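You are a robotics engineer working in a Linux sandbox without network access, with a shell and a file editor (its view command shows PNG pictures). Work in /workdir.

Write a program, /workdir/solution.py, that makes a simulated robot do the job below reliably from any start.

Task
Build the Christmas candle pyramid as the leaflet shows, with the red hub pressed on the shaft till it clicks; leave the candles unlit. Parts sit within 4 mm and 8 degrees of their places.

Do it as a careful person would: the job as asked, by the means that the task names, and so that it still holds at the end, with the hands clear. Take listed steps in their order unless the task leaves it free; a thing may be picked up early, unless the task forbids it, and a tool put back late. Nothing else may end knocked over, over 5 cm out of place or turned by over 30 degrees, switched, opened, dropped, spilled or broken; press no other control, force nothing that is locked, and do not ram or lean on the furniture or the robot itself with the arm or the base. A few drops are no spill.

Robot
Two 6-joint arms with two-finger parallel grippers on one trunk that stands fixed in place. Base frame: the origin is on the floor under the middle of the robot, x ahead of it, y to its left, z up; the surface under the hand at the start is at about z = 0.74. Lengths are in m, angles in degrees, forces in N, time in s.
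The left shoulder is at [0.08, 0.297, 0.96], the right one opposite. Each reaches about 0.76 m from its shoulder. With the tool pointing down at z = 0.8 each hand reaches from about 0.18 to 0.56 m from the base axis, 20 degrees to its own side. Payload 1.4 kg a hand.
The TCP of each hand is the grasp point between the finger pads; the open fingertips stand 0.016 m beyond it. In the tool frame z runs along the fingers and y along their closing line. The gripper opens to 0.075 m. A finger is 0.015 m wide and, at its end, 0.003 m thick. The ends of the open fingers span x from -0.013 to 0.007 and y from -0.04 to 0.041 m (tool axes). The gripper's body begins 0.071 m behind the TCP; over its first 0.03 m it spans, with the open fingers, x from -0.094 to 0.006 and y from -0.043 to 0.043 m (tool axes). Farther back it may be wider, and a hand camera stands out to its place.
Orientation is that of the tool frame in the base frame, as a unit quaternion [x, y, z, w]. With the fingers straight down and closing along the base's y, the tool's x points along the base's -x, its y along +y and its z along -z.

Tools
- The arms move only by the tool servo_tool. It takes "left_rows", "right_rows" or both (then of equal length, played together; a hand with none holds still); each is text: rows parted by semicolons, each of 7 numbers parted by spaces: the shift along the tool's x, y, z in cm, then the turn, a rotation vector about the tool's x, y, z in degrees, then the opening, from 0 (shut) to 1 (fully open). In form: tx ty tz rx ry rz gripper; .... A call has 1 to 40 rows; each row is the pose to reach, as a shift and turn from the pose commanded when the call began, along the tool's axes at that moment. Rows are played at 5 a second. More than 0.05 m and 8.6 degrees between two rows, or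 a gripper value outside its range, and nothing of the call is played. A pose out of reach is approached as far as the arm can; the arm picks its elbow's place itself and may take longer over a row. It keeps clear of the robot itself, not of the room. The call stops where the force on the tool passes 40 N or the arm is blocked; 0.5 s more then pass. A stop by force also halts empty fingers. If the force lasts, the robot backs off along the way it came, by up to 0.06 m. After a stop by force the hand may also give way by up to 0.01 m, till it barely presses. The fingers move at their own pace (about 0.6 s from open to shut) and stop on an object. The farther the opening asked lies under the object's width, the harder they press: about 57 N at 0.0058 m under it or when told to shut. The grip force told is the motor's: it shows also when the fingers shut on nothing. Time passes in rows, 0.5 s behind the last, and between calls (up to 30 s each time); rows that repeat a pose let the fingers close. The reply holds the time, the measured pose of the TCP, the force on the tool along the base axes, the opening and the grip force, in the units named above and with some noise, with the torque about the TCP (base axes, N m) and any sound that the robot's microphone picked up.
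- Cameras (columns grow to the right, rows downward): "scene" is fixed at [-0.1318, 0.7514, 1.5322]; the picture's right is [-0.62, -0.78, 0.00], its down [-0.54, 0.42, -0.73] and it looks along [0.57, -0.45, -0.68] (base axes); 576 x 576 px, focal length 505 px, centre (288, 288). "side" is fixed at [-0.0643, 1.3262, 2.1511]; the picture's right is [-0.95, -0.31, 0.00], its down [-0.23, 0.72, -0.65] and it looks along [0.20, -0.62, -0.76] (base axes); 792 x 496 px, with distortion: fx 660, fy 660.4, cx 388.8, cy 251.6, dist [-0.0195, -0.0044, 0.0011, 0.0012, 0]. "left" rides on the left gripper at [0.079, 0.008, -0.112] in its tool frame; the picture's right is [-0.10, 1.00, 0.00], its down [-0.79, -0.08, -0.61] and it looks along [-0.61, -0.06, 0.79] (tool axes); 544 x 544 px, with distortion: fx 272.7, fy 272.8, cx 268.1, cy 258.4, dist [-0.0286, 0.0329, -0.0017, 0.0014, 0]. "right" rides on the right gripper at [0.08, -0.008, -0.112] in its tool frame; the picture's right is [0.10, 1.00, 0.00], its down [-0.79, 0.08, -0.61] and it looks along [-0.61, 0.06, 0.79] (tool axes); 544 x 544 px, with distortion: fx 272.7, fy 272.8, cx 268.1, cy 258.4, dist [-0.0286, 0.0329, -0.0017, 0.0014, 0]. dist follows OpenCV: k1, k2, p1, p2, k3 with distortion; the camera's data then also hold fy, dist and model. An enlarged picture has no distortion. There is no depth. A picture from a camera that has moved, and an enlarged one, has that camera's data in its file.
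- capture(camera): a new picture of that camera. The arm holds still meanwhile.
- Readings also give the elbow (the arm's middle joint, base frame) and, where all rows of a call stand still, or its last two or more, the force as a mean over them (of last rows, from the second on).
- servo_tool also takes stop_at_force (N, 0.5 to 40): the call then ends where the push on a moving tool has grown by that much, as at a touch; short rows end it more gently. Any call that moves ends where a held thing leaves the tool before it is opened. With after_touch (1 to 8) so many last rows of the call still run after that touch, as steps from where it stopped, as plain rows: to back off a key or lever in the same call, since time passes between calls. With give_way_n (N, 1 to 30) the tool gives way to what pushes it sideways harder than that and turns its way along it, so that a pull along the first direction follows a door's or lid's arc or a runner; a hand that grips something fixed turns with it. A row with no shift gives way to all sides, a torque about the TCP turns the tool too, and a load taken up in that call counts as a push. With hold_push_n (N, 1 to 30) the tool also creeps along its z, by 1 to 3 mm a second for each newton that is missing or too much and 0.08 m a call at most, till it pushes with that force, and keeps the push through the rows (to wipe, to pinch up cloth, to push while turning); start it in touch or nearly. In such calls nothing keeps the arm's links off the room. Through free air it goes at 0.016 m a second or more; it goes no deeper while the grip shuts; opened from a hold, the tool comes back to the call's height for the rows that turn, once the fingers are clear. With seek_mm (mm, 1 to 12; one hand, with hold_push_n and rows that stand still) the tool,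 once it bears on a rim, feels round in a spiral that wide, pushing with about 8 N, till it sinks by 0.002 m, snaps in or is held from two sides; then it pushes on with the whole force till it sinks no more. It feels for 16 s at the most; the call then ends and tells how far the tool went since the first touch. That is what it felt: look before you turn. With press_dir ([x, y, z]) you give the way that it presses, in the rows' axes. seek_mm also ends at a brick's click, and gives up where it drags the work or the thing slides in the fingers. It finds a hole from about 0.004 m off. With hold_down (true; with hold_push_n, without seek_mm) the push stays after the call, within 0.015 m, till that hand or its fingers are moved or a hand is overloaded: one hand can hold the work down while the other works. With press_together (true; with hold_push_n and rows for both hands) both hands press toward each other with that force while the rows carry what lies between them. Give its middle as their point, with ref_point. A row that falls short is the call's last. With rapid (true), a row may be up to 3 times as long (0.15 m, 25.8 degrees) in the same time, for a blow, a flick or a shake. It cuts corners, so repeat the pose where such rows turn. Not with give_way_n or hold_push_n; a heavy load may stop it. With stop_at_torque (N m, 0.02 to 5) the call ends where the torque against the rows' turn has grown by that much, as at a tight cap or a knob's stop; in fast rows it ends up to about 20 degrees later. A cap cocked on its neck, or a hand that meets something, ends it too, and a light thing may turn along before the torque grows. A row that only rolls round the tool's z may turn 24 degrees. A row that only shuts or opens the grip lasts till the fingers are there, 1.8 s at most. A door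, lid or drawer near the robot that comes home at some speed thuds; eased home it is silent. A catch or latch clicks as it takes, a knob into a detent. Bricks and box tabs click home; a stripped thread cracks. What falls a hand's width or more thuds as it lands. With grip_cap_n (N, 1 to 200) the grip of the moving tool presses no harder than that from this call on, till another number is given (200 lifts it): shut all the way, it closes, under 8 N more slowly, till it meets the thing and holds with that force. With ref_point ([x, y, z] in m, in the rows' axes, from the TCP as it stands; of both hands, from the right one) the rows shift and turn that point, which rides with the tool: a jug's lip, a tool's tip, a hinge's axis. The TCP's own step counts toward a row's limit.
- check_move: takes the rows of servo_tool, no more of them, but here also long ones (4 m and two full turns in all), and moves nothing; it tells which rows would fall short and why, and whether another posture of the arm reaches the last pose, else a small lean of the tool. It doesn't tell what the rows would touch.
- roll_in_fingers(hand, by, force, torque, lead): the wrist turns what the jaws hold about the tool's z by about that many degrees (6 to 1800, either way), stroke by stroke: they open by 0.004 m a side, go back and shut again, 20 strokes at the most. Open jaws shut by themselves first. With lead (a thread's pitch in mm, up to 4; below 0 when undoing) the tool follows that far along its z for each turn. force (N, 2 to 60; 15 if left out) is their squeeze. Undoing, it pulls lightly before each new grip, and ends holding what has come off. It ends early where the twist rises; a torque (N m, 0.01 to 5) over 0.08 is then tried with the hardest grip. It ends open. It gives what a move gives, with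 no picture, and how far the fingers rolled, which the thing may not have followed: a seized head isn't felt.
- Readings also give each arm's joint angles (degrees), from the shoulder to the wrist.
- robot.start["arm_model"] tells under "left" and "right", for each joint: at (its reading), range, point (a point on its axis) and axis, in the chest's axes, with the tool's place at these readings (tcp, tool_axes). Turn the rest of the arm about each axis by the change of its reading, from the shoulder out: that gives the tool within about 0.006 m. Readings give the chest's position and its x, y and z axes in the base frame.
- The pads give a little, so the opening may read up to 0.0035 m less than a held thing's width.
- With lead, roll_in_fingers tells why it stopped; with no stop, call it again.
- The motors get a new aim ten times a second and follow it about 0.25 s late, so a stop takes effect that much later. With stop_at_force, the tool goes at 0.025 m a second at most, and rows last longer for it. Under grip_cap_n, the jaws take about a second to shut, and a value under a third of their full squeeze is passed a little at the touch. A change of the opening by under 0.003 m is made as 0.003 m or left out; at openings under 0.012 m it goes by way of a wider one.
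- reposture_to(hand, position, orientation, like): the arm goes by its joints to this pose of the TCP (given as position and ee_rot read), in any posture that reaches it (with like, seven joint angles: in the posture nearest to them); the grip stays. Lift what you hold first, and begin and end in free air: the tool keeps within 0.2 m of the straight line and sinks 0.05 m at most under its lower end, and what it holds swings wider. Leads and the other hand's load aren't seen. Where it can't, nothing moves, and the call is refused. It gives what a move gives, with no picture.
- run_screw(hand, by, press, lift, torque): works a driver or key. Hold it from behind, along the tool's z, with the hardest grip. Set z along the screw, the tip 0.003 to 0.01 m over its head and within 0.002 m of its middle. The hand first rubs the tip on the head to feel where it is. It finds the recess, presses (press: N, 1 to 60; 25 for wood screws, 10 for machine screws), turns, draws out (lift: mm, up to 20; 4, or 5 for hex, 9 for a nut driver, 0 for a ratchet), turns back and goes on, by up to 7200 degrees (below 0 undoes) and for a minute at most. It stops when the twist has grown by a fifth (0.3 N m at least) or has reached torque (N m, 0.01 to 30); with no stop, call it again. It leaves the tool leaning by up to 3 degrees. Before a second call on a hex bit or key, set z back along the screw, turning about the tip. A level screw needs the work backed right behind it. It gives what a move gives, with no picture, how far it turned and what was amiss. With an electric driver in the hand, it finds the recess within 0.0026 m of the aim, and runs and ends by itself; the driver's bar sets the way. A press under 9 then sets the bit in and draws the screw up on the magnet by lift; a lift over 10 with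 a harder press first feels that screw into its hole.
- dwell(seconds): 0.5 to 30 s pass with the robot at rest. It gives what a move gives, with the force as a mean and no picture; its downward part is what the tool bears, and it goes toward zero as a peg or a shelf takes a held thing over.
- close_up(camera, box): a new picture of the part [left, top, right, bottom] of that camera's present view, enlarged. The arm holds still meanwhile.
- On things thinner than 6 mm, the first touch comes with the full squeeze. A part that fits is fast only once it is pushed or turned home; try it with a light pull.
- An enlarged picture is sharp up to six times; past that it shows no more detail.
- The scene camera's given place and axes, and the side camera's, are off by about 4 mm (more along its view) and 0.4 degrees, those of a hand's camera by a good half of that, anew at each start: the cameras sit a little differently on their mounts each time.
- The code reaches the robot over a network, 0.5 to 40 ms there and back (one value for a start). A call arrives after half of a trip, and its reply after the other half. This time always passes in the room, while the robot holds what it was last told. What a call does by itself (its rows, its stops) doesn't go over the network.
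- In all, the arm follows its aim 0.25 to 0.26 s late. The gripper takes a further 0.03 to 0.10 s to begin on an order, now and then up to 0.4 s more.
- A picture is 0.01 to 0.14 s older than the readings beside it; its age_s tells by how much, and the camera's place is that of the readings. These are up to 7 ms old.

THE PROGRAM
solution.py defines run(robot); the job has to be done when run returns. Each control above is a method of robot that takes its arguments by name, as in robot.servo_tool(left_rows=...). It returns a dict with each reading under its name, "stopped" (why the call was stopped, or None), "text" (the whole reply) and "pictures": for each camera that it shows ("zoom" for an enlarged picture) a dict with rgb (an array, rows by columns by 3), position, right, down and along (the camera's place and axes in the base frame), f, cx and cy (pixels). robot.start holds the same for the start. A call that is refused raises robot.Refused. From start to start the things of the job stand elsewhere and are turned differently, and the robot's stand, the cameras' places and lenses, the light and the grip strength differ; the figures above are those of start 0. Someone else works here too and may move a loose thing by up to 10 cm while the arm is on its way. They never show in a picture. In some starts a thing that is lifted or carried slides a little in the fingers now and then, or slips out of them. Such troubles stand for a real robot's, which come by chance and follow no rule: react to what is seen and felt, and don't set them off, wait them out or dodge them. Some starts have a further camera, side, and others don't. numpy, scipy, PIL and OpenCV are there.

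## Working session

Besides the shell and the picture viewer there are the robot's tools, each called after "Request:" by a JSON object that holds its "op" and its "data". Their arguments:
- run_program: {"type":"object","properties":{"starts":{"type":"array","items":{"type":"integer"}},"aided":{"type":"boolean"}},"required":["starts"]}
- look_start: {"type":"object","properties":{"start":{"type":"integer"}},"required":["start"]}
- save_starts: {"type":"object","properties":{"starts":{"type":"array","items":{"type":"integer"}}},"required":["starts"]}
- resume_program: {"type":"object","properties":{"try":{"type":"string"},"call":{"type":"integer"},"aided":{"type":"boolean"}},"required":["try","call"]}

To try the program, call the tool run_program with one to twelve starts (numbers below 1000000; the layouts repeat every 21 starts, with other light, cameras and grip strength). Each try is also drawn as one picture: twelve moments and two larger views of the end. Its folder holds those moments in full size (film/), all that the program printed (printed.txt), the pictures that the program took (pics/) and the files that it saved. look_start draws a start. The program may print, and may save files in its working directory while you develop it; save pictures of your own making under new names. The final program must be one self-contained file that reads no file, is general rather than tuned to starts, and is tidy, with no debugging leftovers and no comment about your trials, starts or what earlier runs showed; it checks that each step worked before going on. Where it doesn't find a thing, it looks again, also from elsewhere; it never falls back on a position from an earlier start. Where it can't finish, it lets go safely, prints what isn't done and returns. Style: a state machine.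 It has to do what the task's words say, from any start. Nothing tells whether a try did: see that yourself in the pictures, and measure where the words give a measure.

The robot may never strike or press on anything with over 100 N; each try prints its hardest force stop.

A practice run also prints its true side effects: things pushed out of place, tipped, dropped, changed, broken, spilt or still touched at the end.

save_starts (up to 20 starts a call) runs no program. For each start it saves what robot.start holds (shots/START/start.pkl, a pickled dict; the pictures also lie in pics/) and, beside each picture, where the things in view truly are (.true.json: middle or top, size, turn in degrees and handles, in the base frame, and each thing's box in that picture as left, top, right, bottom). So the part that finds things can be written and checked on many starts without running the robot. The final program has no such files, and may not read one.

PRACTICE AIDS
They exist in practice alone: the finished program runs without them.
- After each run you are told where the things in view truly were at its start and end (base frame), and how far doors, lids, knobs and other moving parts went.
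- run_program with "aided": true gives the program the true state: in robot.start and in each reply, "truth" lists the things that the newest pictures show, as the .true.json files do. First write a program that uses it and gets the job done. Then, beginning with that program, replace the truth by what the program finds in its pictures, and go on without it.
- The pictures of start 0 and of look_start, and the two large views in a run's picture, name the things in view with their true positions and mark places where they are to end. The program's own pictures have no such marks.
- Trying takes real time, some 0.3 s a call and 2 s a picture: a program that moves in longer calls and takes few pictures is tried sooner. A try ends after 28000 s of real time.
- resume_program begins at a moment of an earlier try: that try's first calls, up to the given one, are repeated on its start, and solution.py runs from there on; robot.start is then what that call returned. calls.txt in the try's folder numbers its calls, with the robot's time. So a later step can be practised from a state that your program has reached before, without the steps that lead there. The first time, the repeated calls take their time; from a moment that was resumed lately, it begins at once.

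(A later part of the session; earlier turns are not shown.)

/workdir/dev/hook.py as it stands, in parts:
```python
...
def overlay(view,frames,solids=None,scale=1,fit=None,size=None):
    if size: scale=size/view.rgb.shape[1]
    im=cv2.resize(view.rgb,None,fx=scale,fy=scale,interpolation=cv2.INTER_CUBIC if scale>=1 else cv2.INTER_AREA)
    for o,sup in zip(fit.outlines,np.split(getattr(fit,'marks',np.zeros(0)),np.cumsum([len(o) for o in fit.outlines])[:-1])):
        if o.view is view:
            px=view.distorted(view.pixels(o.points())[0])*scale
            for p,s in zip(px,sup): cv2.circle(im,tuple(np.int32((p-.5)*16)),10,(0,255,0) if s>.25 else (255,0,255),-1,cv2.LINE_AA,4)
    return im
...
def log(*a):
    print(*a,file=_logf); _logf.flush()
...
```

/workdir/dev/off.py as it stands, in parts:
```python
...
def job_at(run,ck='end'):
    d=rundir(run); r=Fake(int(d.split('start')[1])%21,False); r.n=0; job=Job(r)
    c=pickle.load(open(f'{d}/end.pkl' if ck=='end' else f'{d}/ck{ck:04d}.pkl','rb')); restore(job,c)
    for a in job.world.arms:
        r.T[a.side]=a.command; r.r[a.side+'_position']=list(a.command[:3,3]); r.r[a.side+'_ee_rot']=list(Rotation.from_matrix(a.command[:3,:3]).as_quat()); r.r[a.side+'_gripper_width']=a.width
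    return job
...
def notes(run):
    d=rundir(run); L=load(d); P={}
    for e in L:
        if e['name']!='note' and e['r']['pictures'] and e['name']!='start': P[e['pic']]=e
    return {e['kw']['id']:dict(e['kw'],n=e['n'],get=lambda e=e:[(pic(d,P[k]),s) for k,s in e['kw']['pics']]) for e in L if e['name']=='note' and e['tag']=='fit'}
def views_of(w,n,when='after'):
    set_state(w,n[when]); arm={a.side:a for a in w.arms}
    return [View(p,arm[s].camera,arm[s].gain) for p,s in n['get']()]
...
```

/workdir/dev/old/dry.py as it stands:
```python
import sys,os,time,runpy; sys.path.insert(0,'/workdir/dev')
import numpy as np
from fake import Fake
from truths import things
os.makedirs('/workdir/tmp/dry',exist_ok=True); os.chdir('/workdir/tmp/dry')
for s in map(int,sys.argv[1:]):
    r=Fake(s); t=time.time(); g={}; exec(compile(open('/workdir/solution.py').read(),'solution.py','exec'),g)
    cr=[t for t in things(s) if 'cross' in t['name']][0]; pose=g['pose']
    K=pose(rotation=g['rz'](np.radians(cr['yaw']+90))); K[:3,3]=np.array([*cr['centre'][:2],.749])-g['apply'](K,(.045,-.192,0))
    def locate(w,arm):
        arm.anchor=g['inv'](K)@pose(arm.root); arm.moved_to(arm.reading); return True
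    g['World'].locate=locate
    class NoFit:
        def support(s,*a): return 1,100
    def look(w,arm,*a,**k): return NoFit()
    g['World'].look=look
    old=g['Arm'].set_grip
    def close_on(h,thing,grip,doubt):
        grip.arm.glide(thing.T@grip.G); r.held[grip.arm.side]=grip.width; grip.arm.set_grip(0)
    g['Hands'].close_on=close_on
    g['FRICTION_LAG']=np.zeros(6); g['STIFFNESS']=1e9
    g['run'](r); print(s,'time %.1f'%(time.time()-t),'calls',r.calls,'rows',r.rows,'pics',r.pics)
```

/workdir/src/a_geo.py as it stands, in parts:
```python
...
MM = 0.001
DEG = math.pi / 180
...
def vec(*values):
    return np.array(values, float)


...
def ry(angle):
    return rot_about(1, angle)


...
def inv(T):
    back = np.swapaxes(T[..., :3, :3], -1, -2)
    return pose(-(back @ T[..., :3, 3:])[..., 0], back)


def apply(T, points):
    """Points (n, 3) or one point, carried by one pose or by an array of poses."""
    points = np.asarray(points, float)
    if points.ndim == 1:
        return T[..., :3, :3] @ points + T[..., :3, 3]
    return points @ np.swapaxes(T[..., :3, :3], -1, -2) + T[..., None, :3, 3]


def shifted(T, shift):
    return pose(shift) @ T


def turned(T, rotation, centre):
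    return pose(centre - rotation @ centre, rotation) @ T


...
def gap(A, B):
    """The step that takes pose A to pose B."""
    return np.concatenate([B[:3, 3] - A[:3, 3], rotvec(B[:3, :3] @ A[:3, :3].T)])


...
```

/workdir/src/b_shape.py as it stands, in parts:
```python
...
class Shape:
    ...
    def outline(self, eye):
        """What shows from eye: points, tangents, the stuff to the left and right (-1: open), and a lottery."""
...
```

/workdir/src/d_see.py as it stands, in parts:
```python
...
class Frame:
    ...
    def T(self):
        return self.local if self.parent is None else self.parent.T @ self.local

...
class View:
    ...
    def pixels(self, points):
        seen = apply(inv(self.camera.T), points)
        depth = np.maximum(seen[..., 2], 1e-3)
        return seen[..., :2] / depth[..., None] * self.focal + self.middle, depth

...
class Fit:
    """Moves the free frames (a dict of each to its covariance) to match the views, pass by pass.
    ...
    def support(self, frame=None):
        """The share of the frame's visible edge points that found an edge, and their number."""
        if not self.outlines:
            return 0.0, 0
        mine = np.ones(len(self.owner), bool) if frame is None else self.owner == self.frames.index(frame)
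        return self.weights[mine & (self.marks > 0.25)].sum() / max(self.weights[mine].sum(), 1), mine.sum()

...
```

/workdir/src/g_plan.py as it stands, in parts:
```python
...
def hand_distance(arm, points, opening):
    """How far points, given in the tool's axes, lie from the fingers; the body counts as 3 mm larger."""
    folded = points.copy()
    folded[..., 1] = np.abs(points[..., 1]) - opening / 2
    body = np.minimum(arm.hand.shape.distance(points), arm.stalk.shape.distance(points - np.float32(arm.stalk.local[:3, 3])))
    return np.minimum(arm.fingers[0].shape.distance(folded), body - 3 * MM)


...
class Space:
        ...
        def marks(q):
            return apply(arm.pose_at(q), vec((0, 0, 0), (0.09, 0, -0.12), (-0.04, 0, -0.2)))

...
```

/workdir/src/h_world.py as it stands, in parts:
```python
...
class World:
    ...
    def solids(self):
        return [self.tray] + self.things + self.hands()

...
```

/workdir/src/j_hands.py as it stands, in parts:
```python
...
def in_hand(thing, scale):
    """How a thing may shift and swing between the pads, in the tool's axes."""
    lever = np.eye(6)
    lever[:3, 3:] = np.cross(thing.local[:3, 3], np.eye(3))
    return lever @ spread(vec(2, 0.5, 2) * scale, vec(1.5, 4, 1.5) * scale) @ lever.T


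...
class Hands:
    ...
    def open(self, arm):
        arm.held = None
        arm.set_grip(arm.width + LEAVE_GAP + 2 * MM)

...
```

View /workdir/tmp/a.png

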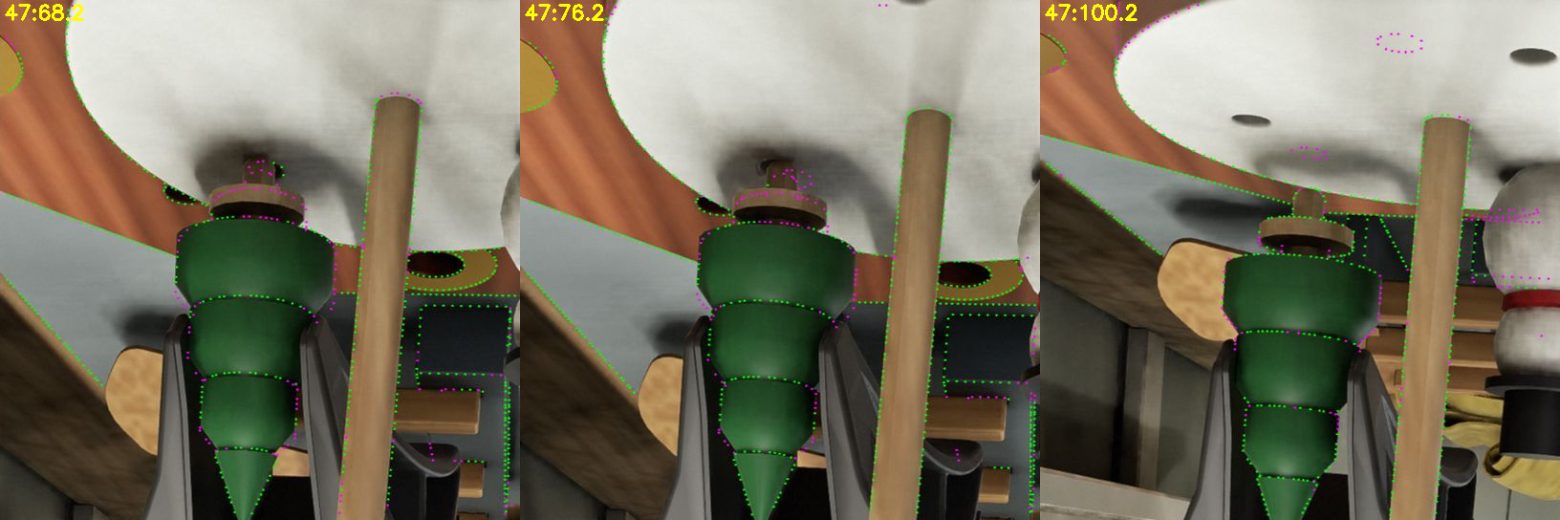

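```bash
cd /workdir/dev && cat > t2.py <<'EOF'
from off import *
ims=[]
for run,ids in(('034_start47',[66,68,72,101]),('034_start60',[42,44,46,50])):
    job=job_at(run); w=job.world; N=notes(run)
    for i in ids:
        n=N[i]; v=views_of(w,n,'after')[2]; t=w.arms[0].held
        c=v.pixels(apply(t.T,(0,0,.005)))[0].astype(int); h=50
        im=cv2.resize(v.rgb[c[1]-h:c[1]+h,c[0]-h:c[0]+h],None,fx=4,fy=4,interpolation=cv2.INTER_CUBIC)
        im=np.uint8(255*(im/255)**.7)
        for fr,col in((t,(0,255,255)),(job.turntable,(255,0,255))):
            p=v.pixels(apply(fr.T,fr.shape.outline(apply(inv(fr.T),v.camera.T[:3,3]))[0]))[0]
            for x in (p-c+h)*4: cv2.circle(im,tuple(np.int32(x)),1,col,-1)
        ims.append(im)
        a=w.arms[0]; print(run,i,'hand-turntable %.1f'%(hand_distance(a,apply(inv(a.hand.T)@job.turntable.T,job.turntable.shape.skin),a.width).min()*1000))
cv2.imwrite('../tmp/b.png',np.vstack([np.hstack(ims[:4]),np.hstack(ims[4:])])[:,:,::-1])
EOF
export OMP_NUM_THREADS=1 OPENBLAS_NUM_THREADS=1; rm -f ../tmp/b.png; python3 t2.py
```

```text
034_start47 66 hand-turntable 10.1
034_start47 68 hand-turntable 10.1
034_start47 72 hand-turntable 10.6
034_start47 101 hand-turntable 10.4
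034_start60 42 hand-turntable 13.4
034_start60 44 hand-turntable 14.5
034_start60 46 hand-turntable 13.4
034_start60 50 hand-turntable 12.3
```

View /workdir/tmp/b.png

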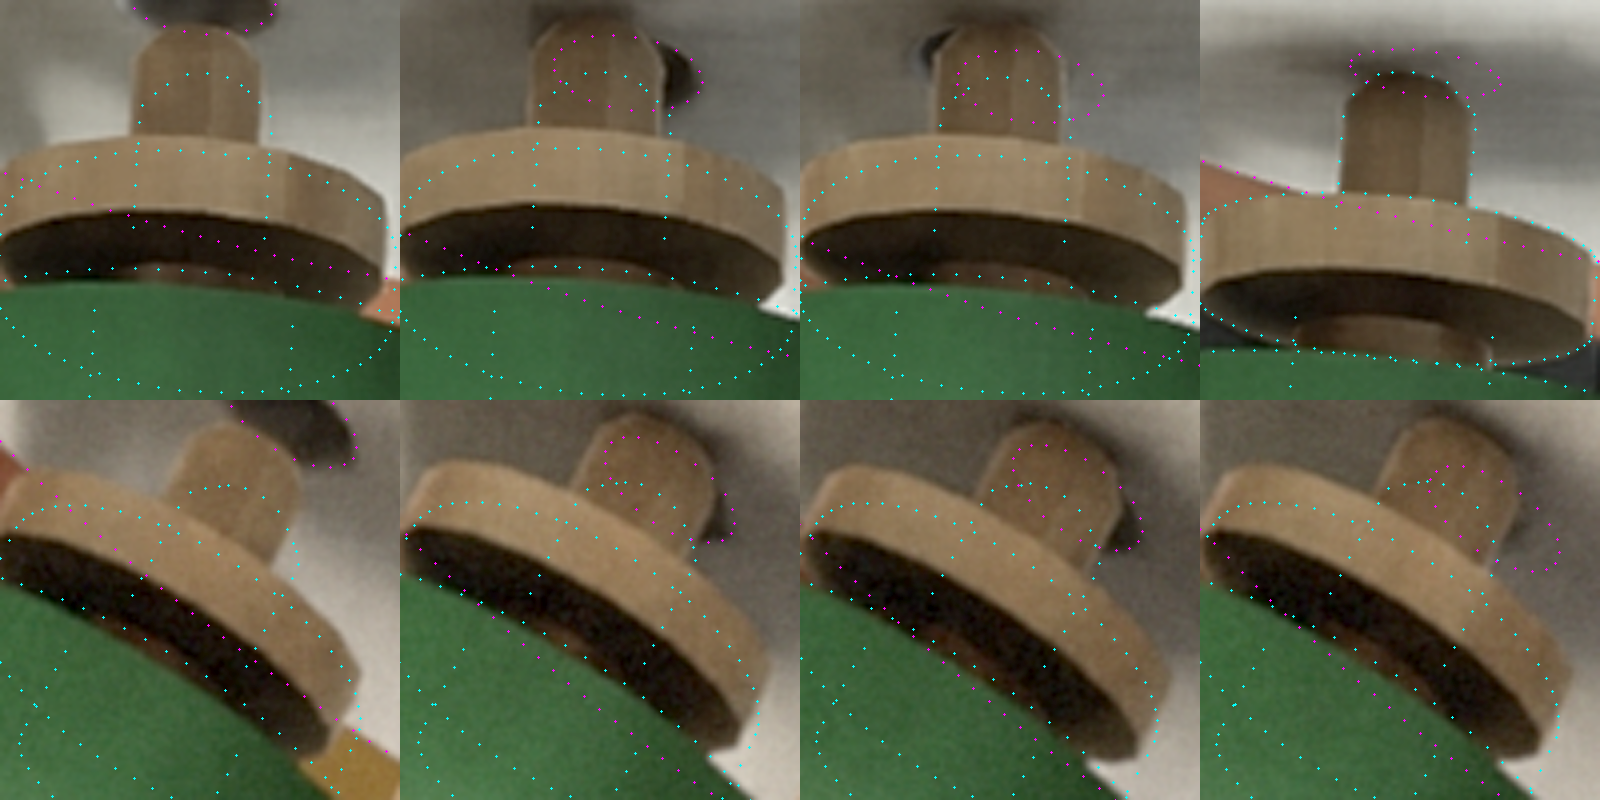

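```bash
cd /workdir/dev && cat > t2.py <<'EOF'
from off import *
ims=[]
for run,ids in(('034_start47',[66]),('034_start60',[42])):
    job=job_at(run); w=job.world; N=notes(run)
    for i in ids:
      for tilt in(0,-4,-8,-12,4,8):
        n=N[i]; views=views_of(w,n,'after'); t=w.arms[0].held; l0=t.local
        t.local=turned(t.local,ry(tilt*DEG),(-.003,0,.006))
        free={a.hand:d*.05 for a,d in zip(w.arms,n['doubt'])}|{t:in_hand(t,.5)}
        fit=Fit(views,[w.tray,t,job.turntable,job.base],w.solids(),free,(2,2,1.2))
        m=fit.owner==1
        print(run,i,tilt,'%.2f/%d'%fit.support(t),'marks %.1f'%fit.marks[m].sum(),'ll %.1f'%np.log(fit.marks[m]+.08).sum(),np.round(gap(l0,t.local)/vec(MM,MM,MM,DEG,DEG,DEG),1))
        if tilt in(0,-8,8):
            exec(open('hook.py').read().split('def overlay')[1].split('_match=')[0].join(['def overlay','']))
            row=[]
            for v in views[1:]:
                im=overlay(v,None,fit=fit,scale=2); c=(v.pixels(t.middle)[0]*2).astype(int); im=cv2.copyMakeBorder(im,300,300,300,300,0); row.append(cv2.resize(im[c[1]:c[1]+600,c[0]+100:c[0]+500],(266,400),interpolation=cv2.INTER_AREA))
            ims.append(np.hstack(row))
cv2.imwrite('../tmp/b.png',np.vstack([np.hstack(ims[:3]),np.hstack(ims[3:])])[:,:,::-1])
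EOF
export OMP_NUM_THREADS=1 OPENBLAS_NUM_THREADS=1; rm -f ../tmp/b.png; python3 t2.py; sed -n '/^class Shape/,/def hides/p' ../src/b_shape.py
```

```text
034_start47 66 0 0.59/373 marks 126.5 ll -446.9 [-0.  -0.2 -0.2  0.1 -0.3  0.1]
034_start47 66 -4 0.54/373 marks 124.5 ll -460.0 [-0.6 -0.1 -0.9  0.1 -1.7  0.2]
034_start47 66 -8 0.40/348 marks 87.0 ll -502.8 [-1.6 -0.  -2.6  0.1 -4.8  0.2]
034_start47 66 -12 0.36/312 marks 70.4 ll -482.7 [ -6.7  -0.1  -6.9   0.1 -12.8   0.1]
034_start47 66 4 0.56/381 marks 118.6 ll -465.4 [ 0.5 -0.1  0.9  0.1  2.3 -0.1]
034_start47 66 8 0.52/380 marks 110.7 ll -480.1 [ 1.1 -0.1  1.6  0.   4.3 -0.2]
034_start60 42 0 0.57/365 marks 125.0 ll -417.2 [ 0.   0.1 -0.3 -0.1 -0.1 -0.2]
034_start60 42 -4 0.56/362 marks 123.6 ll -427.5 [-0.5  0.  -0.9 -0.  -1.5 -0.1]
034_start60 42 -8 0.40/330 marks 85.7 ll -464.6 [-1.7  0.1 -2.7 -0.1 -5.  -0.1]
034_start60 42 -12 0.27/301 marks 55.8 ll -491.0 [ -7.3  -0.   -5.5   0.  -12.5  -0.2]
034_start60 42 4 0.57/362 marks 117.7 ll -429.3 [ 0.6  0.   0.5 -0.1  1.6 -0.2]
034_start60 42 8 0.58/370 marks 113.6 ll -452.8 [ 1.4 -0.   1.6 -0.   4.6 -0.3]
class Shape:
    """Built in millimetres, kept in metres."""

    def __init__(self, spacing=1.0, grain=4.0):
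        self.spacing, self.grain, self.grid = spacing, grain, None
        self.edges, self.limbs, self.skin, self.spots = [], [], [], []
        self.planes, self.spheres, self.stuffs = [], [], []

    def edge(self, points, tangents, normal_a, normal_b, stuff_a, stuff_b=None):
        """Points where face a, to the tangent's left, meets face b. Without stuff_b: an outline only."""
        columns = [points * MM, tangents, normal_a, normal_b, [stuff_a], [-1 if stuff_b is None else stuff_b]]
        self.edges.append(np.hstack([np.broadcast_to(c, (len(points), np.shape(c)[-1])) for c in columns]))

    def line(self, start, end, *faces):
        self.edge(start + midpoints(norm(end - start), self.spacing)[:, None] * (end - start),
                  unit(end - start), *faces)

    def patch(self, a, b, c, d):
        """Covers the face between the lines ab and cd with skin points."""
        u, v = (np.linspace(0, 1, 2 + int(max(norm(p), norm(q)) / self.grain * 1.5))
                for p, q in ((b - a, d - c), (c - a, d - b)))
        near, far = a + u[:, None] * (b - a), c + u[:, None] * (d - c)
        self.skin.append((near + v[:, None, None] * (far - near)).reshape(-1, 3) * MM)

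    def cell(self, lower, upper, stuff):
        """A convex solid between two outlines that run anticlockwise; returns its faces' normals."""
        points = np.vstack([lower, upper])
        onward = np.roll(lower + upper, -1, 0) - lower - upper
        top = unit(np.cross(onward[0], onward[1]))
        normals = np.vstack([unit(np.cross(onward, upper - lower)), -top, top])
        planes = np.column_stack([normals, (points @ normals.T).max(0) * MM])
        self.planes.append(planes[np.arange(CELL_FACES) % len(planes)])
        centre = (points.min(0) + points.max(0)) / 2
        self.spheres.append(np.append(centre, norm(points - centre).max()) * MM)
        self.stuffs.append(stuff)
        return normals

    def loft(self, lower, upper, stuff=None, sharp=True, foot=True, lid=True):
        """A convex solid with its edges; one that is not sharp shows only its outline."""
        normals = self.cell(lower, upper, stuff)
        crease = stuff if sharp else None
        count = len(lower)
        for i in range(count):
            j = (i + 1) % count
            self.patch(lower[i], lower[j], upper[i], upper[j])
            if lid:
                self.patch(upper[i], upper[j], upper.mean(0), upper.mean(0))
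            if stuff is None:
                continue
            if lid:
                self.line(upper[i], upper[j], normals[-1], normals[i], stuff, crease)
            if foot:
                self.line(lower[i], lower[j], normals[i], normals[-2], stuff, crease)
            self.line(lower[j], upper[j], normals[i], normals[j], stuff, crease)
        return self

    def prism(self, outline, z0, z1, stuff=None, frame=np.eye(4), **style):
        return self.loft(apply(frame, with_z(outline, z0)), apply(frame, with_z(outline, z1)), stuff, **style)

    def box(self, x0, x1, y0, y1, z0, z1, stuff=None, **style):
        return self.prism(rectangle(x0, x1, y0, y1), z0, z1, stuff, **style)

    def mark(self, outline, z, inside, outside):
        """A hole's rim or an inlay on a face that looks up."""
        points = with_z(outline, z)
        for start, end in zip(points, np.roll(points, -1, 0)):
            self.line(start, end, EZ, EZ, inside, outside)
        return self.spot(points.mean(0), inside)

    def disc(self, centre, radius, z, inside, outside):
        count = max(16, round(2 * math.pi * radius / self.spacing))
        self.edge(with_z(ring(radius, count, 0, centre), z), with_z(ring(1, count, math.pi / 2), 0),
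                  EZ, EZ, inside, outside)
        return self.spot(vec(*centre, z), inside) if inside == HOLE else self

    def spot(self, point, stuff):
        """A small patch of colour that tells which way the shape is turned."""
        self.spots.append((point * MM, stuff))
        return self

    def lathe(self, profile, stuff, creases=()):
        """A turned solid about z. The profile holds (radius, z) from the foot up; creases index it."""
        profile = np.array(profile, float)
        profile = np.vstack([(0, profile[0, 1]), profile, (0, profile[-1, 1])])
        steps = np.diff(profile, axis=0)
        normals = unit(np.column_stack([steps[:, 1], -steps[:, 0]]))
        for k, (start, step, normal) in enumerate(zip(profile, steps, normals)):
            if step[1] > 0:
                along = start + midpoints(norm(step), self.spacing)[:, None] * step
                self.limbs.append(np.column_stack([along * MM, np.tile([*normal, stuff], (len(along), 1))]))
                end = start + step
                self.cell(with_z(ring(start[0], 12), start[1]), with_z(ring(end[0], 12), end[1]), stuff)
            for radius, z in start + np.linspace(0, 1, 1 + int(norm(step) / 4), endpoint=False)[:, None] * step:
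                self.skin.append(with_z(ring(radius, 3 + int(radius * 1.5), z), z) * MM)
            bulge = k and steps[k - 1, 0] * step[1] - steps[k - 1, 1] * step[0] > 0
            if bulge or k - 1 in creases:
                count = max(12, round(2 * math.pi * start[0] / self.spacing))
                above, below = (with_z(ring(n[0], count), n[1]) for n in (normal, normals[k - 1]))
                self.edge(with_z(ring(start[0], count), start[1]), with_z(ring(1, count, math.pi / 2), 0),
                          above, below, stuff, stuff if k - 1 in creases else None)
        return self

    def done(self, symmetry=1):
        self.symmetry = symmetry
        self.edges = np.vstack(self.edges or [np.zeros((0, 14))])
        self.limbs = np.vstack(self.limbs or [np.zeros((0, 5))])
        self.planes, self.spheres = np.array(self.planes), np.array(self.spheres)
        skin = np.vstack(self.skin)
        self.corners = skin[np.unique((skin @ SPOKES.T).argmax(0))]
        self.skin = np.vstack([thinned(skin, self.grain * MM), self.corners])
        self.flat = self.stuffs[0] == PINE and not len(self.limbs)
        self.centre = (self.skin.min(0) + self.skin.max(0)) / 2
        self.radius = norm(self.skin - self.centre).max()
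        return self

    def outline(self, eye):
        """What shows from eye: points, tangents, the stuff to the left and right (-1: open), and a lottery."""
        point, tangent, a, b = (self.edges[:, k:k + 3] for k in (0, 3, 6, 9))
        stuff_a, stuff_b = self.edges[:, 12], self.edges[:, 13]
        sight = unit(eye - point)
        face_a, face_b = (a * sight).sum(1), (b * sight).sum(1)
        only_a, only_b = (face_a > 0) & (face_b <= 0), (face_b > 0) & (face_a <= 0)
        both = (face_a > 0) & (face_b > 0) & (stuff_b >= 0)
        keep = np.flatnonzero(only_a | only_b | both)
        flip = only_b[keep] | (both & (face_a < 0.06) & (face_b > face_a))[keep]
        own = np.where(flip & (stuff_b[keep] >= 0), stuff_b[keep], stuff_a[keep])
        other = np.where((both & (np.minimum(face_a, face_b) > 0.06))[keep], stuff_b[keep], -1)
        found = [(point[keep], tangent[keep] * np.where(flip, -1, 1)[:, None], own, other, keep)]
        radius, z, out, up, stuff = self.limbs.T
        cosine = (out * radius + up * (z - eye[2])) / (out * max(math.hypot(*eye[:2]), 1e-9))
        keep = np.flatnonzero(np.abs(cosine) < 1)
        for side in (1, -1):
            angle = math.atan2(eye[1], eye[0]) + side * np.arccos(cosine[keep])
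            way = np.column_stack([np.cos(angle), np.sin(angle)])
            found.append((np.column_stack([way * radius[keep, None], z[keep]]),
                          side * np.column_stack([-way * up[keep, None], out[keep]]),
                          stuff[keep], np.full(len(keep), -1), keep))
        point, tangent, own, other, index = (np.concatenate(column) for column in zip(*found))
        return point, tangent, own.astype(int), other.astype(int), index * GOLDEN % 1

    def hides(self, eye, points, margin):
```

View /workdir/tmp/b.png

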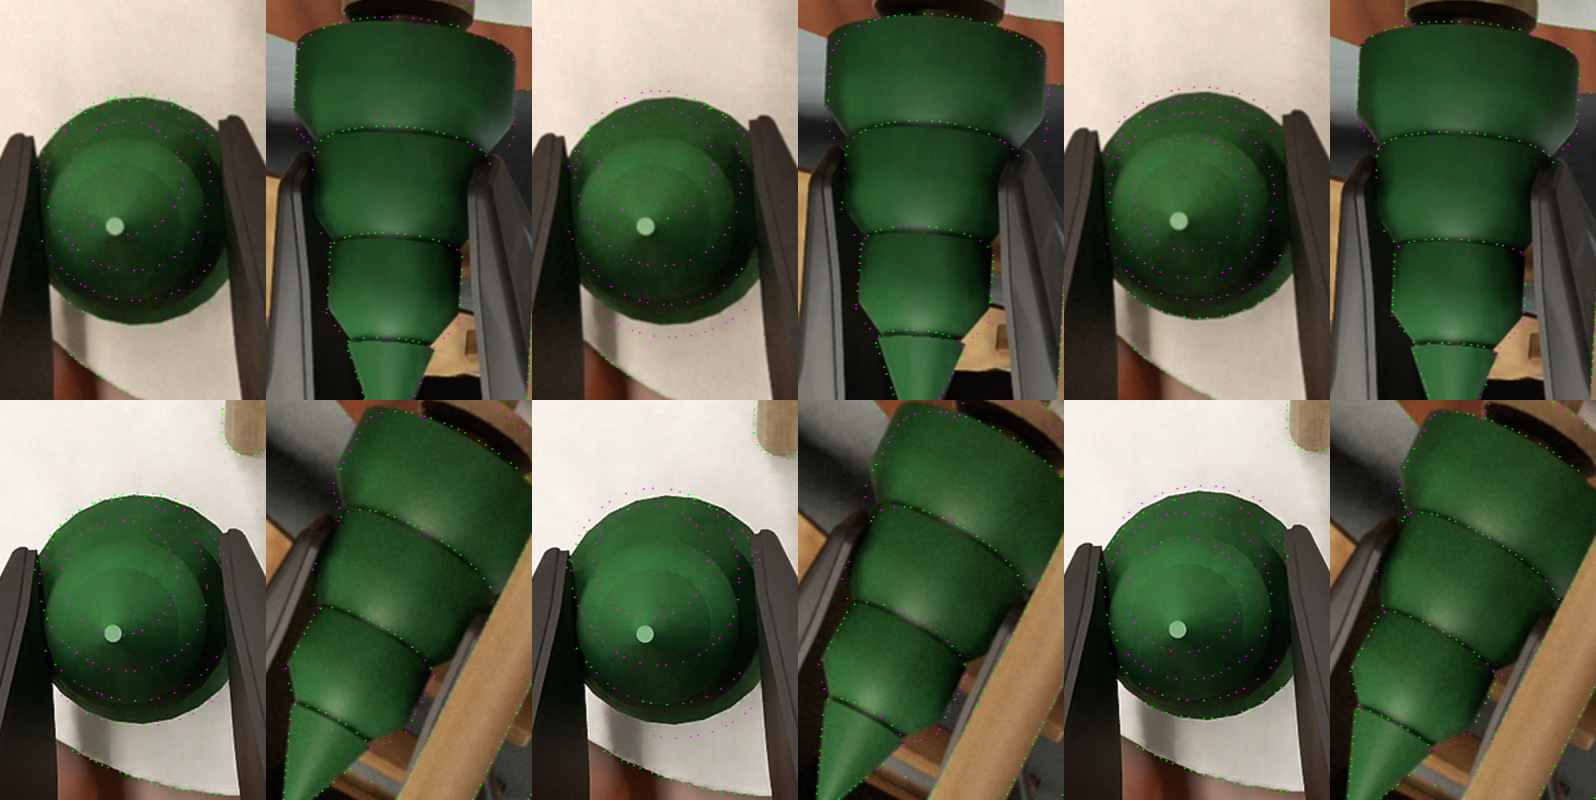

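```bash
cd /workdir/dev && grep -h "regain" ../runs/034_start47/dev.txt ../runs/034_start60/dev.txt | head; grep -A12 "^== take call 212" ../runs/034_start47/dev.txt | tail -3;  awk '/^== take call 212/{p=1} p{print} /^== put call 224/{n=1} n&&n++>12{exit}' ../runs/034_start47/dev.txt | cut -c1-150; cat > t2.py <<'EOF'
from off import *
ims=[]
exec(open('hook.py').read().split('def overlay')[1].split('_match=')[0].join(['def overlay','']))
for run,ids in(('034_start47',[66]),('034_start60',[42])):
    job=job_at(run); w=job.world; N=notes(run)
    for i in ids:
      res=[]
      for tilt,dx,dz in itertools.product((0,5,10,15,20),(-2,0,2),(-2,0,2)):
        n=N[i]; views=views_of(w,n,'after'); t=w.arms[0].held; l0=t.local
        t.local=shifted(turned(t.local,ry(tilt*DEG),(-.003,0,.006)),(dx*MM,0,dz*MM))
        free={t:in_hand(t,1)}
        fit=Fit(views,[t],w.solids(),free,(2,2,1.2))
        res.append((np.log(fit.marks+.08).mean(),fit.support(t),np.round(gap(l0,t.local)/vec(MM,MM,MM,DEG,DEG,DEG),1),t.local))
      res.sort(key=lambda r:-r[0])
      for r in res[:12:2]: print(run,'%.3f'%r[0],'%.2f/%d'%r[1],r[2])
      t.local=res[0][3]; fit=Fit(views,[t],w.solids(),free,(1.2,))
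      for v in views[1:]:
        im=overlay(v,None,fit=fit,scale=2); c=(v.pixels(t.middle)[0]*2).astype(int); im=cv2.copyMakeBorder(im,400,400,400,400,0); ims.append(cv2.resize(im[c[1]:c[1]+800,c[0]+150:c[0]+650],(400,640),interpolation=cv2.INTER_AREA))
cv2.imwrite('../tmp/b.png',np.hstack(ims)[:,:,::-1])
EOF
export OMP_NUM_THREADS=1 OPENBLAS_NUM_THREADS=1; rm -f ../tmp/b.png; python3 t2.py
```

```text
   regain 0.78 [-0.58 -3.98 -0.94 -9.62  2.61  0.62]
   regain 0.82 [ 2.01  1.49  0.82  3.79 -4.59 -0.58]
   regain 0.83 [ 0.63  0.15  0.32  0.49 -0.47 -0.67]
   regain 0.77 [ 0.42 -1.14 -0.12 -2.69  0.61 -0.24]
   regain 0.69 [-0.04  0.28  0.37 -0.   -0.02 -1.61]
   regain 0.78 [-0.24 -3.51 -0.97 -8.46  0.69  0.02]
   regain 0.76 [-0.05 -0.03  0.16 -0.01 -0.02  0.33]
   regain 0.73 [ 0.08 -0.17  0.21 -0.3  -0.37  0.25]
   regain 0.77 [-0.03 -0.07  0.06 -0.09 -0.1   1.32]
   grasp miss [-0.42  0.52 -0.69] [ 0.29 -0.1   1.6 ]
   width 22.4 24.0
   lifted [ 0.71 -0.08 -1.1 ]
== take call 212 cpu 57
     look 58 tray 0.69/208 | l  -0.2  -0.2  -0.8  -0.0   0.0   0.2 m3
       tree      0.60/265   0.6  -0.8   0.3   0.8  -3.6   0.0 | sd   0.4   0.5   1.1   0.7   0.6   2.5
     look 59 WIDE tray 0.71/208 | l  -0.2  -0.1  -1.0  -0.0   0.0   0.2 m3
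       tree      0.58/261   0.1   0.1   0.1   3.1  -2.0  -0.1 | sd   0.4   0.5   1.3   0.7   0.8   6.9
      hover [-0.09  0.46 -0.1 ] droop [0. 0. 0.] warp [ 0.09 -0.07  0.17]
     look 60 tray 0.66/180 | l  -0.1   0.2  -0.4   0.2  -0.1   0.0 m3
       tree      0.31/285   0.4   0.3  -0.0  -0.1   0.1  -0.0 | sd   0.4   0.4   0.8   0.5   0.5   2.5
     look 61 WIDE tray 0.70/182 | l   0.2   0.5  -0.7   0.2  -0.2   0.0 m4
       tree      0.31/284   0.4   0.6  -0.5  -0.2   1.1   0.1 | sd   0.4   0.5   1.1   0.7   0.7   7.3
   grasp miss [-0.42  0.52 -0.69] [ 0.29 -0.1   1.6 ]
   width 22.4 24.0
   lifted [ 0.71 -0.08 -1.1 ]
     look 62 tray 0.79/200 | l   0.5  -0.0  -1.6   0.0  -0.2  -0.0 m7
       tree      0.31/206   2.9  -0.5   2.9   0.7   3.6   0.4 | sd   0.7   0.6   1.1   1.0   0.8   1.4
     look 63 WIDE tray 0.79/200 | l   0.5  -0.0  -1.6   0.0  -0.2  -0.0 m7
       tree      0.62/201  -1.9  -0.6  -0.1   0.6 -12.0   0.2 | sd   0.9   0.6   1.2   3.4   0.6   3.7
== plan call 224 cpu 58
   route tree 11.8 [] turn 0 0.0s
== put call 224 cpu 58
   put left lean 43 [27.27 22.39 21.85] 11.8
   eyes 2 [array([ 0.05, -0.11, -0.99]), array([ 0.19,  0.87, -0.45])] 0.2719742979849281
     look 64 tray 0.82/767 | l  -0.8  -0.3  -0.1  -0.1  -0.0   0.0 m2 | r  -1.1   1.0  -0.4   0.4  -0.1   0.4 m12
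       tree      0.50/436   2.6   0.4  -2.3  -0.1   2.0  -0.2 | sd   0.4   0.4   0.4   3.4   0.8   3.9
       turntable 0.89/721  -0.2  -0.0   0.1   0.1   0.2   0.3 | sd   0.2   0.2   0.2   0.2   0.1   0.9
       base      0.92/657   0.2  -0.2  -0.0  -0.0   0.0  -0.1 | sd   0.1   0.3   0.0   0.0   0.0   0.1
     look 65 WIDE tray 0.82/767 | l  -0.8  -0.3  -0.1  -0.1  -0.0   0.0 m2 | r  -1.1   1.0  -0.3   0.4  -0.1   0.4 m12
       tree      0.51/438   2.7   0.5  -2.3  -0.9   2.1   0.7 | sd   0.4   0.5   0.4   4.6   0.9   5.3
       turntable 0.90/722  -0.2  -0.1   0.1   0.1   0.2   0.4 | sd   0.2   0.3   0.2   0.2   0.1   0.9
       base      0.91/658   0.2  -0.2  -0.0  -0.0   0.0  -0.1 | sd   0.1   0.3   0.0   0.0   0.0   0.1
   at [ -0.8   -0.41 -21.01] [1.98 0.29 0.03] short [-2.85 -2.58 -1.41] [-8.34  1.22  1.56]
      hover [-0.98 -0.4  -2.74] droop [0. 0. 0.] warp [1.52 1.31 0.29]
034_start47 -1.021 0.69/383 [ 1.6 -0.   2.7 -0.4  8.  -0.8]
034_start47 -1.029 0.70/382 [ 1.6 -0.   2.7 -0.3  8.1 -0.9]
034_start47 -1.043 0.68/379 [ 1.5 -0.   2.5 -0.5  7.7 -0.5]
034_start47 -1.114 0.63/382 [ 1.9  0.1  3.1 -0.7  9.7 -0.7]
034_start47 -1.173 0.60/370 [-0.1 -0.3 -0.3  0.3 -0.5  0.2]
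034_start47 -1.175 0.59/371 [-0.1 -0.3 -0.4  0.3 -0.5  0.2]
034_start60 -0.944 0.75/365 [ 2.1 -0.5  3.   0.2  9.  -0.3]
034_start60 -0.960 0.74/365 [ 1.9 -0.5  2.9 -0.   8.7 -0.1]
034_start60 -0.974 0.73/367 [ 2.1 -0.6  3.   0.3  9.  -0.3]
034_start60 -1.058 0.68/376 [ 2.2 -0.4  3.2  0.   9.6 -0.2]
034_start60 -1.112 0.63/361 [ 0.3 -0.1  0.   0.1  0.5 -0.3]
034_start60 -1.125 0.64/361 [ 0.1 -0.1 -0.   0.   0.3 -0.2]
```

```bash
cd /workdir; ls; wc -l src/*; cat dev/all.sh; cat dev/mk.sh
```

```text
__pycache__
dev
pics
runs
shots
solution.py
src
start0
tmp
   186 src/a_geo.py
   213 src/b_shape.py
   117 src/c_parts.py
   321 src/d_see.py
   279 src/e_find.py
   266 src/f_arm.py
   155 src/g_plan.py
   398 src/h_world.py
   282 src/i_grips.py
   378 src/j_hands.py
   307 src/k_job.py
  2902 total
#!/bin/bash
cd /workdir/dev; export OMP_NUM_THREADS=1 OPENBLAS_NUM_THREADS=1
(python3 dry.py ${A:-0 2 4 6 8 10 12 14 16 18 20} > ../tmp/o1 2>&1 & python3 dry.py ${B:-1 3 5 7 9 11 13 15 17 19} > ../tmp/o2 2>&1; wait); sort -n ../tmp/o1 ../tmp/o2 | cut -c1-190
#!/bin/bash
# dev build: sources, hooks and extra lines; mk.sh [-s STOP] [-r RUN CALL] [files]
cd /workdir; X=""
while [[ $1 == -* ]]; do case $1 in
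 -s) X+="STOP_AT='$2'"$'\n'; shift 2;;
 -r) X+=$(python3 - <<P
import pickle,base64,glob
c=pickle.load(open(glob.glob('runs/$2*/ck%04d.pkl'%$3)[0],'rb')); c['pictures']={s:dict(a['lens']) for s,a in zip(('left','right'),c['arms'])}
print('RESUME=%r'%base64.b64encode(pickle.dumps(c)))
P
)$'\n'; shift 3;;
esac; done
(cat src/*.py dev/rec.py dev/hook.py; echo "$X"; cat /dev/null "$@") > solution.py; python3 -m py_compile solution.py
```

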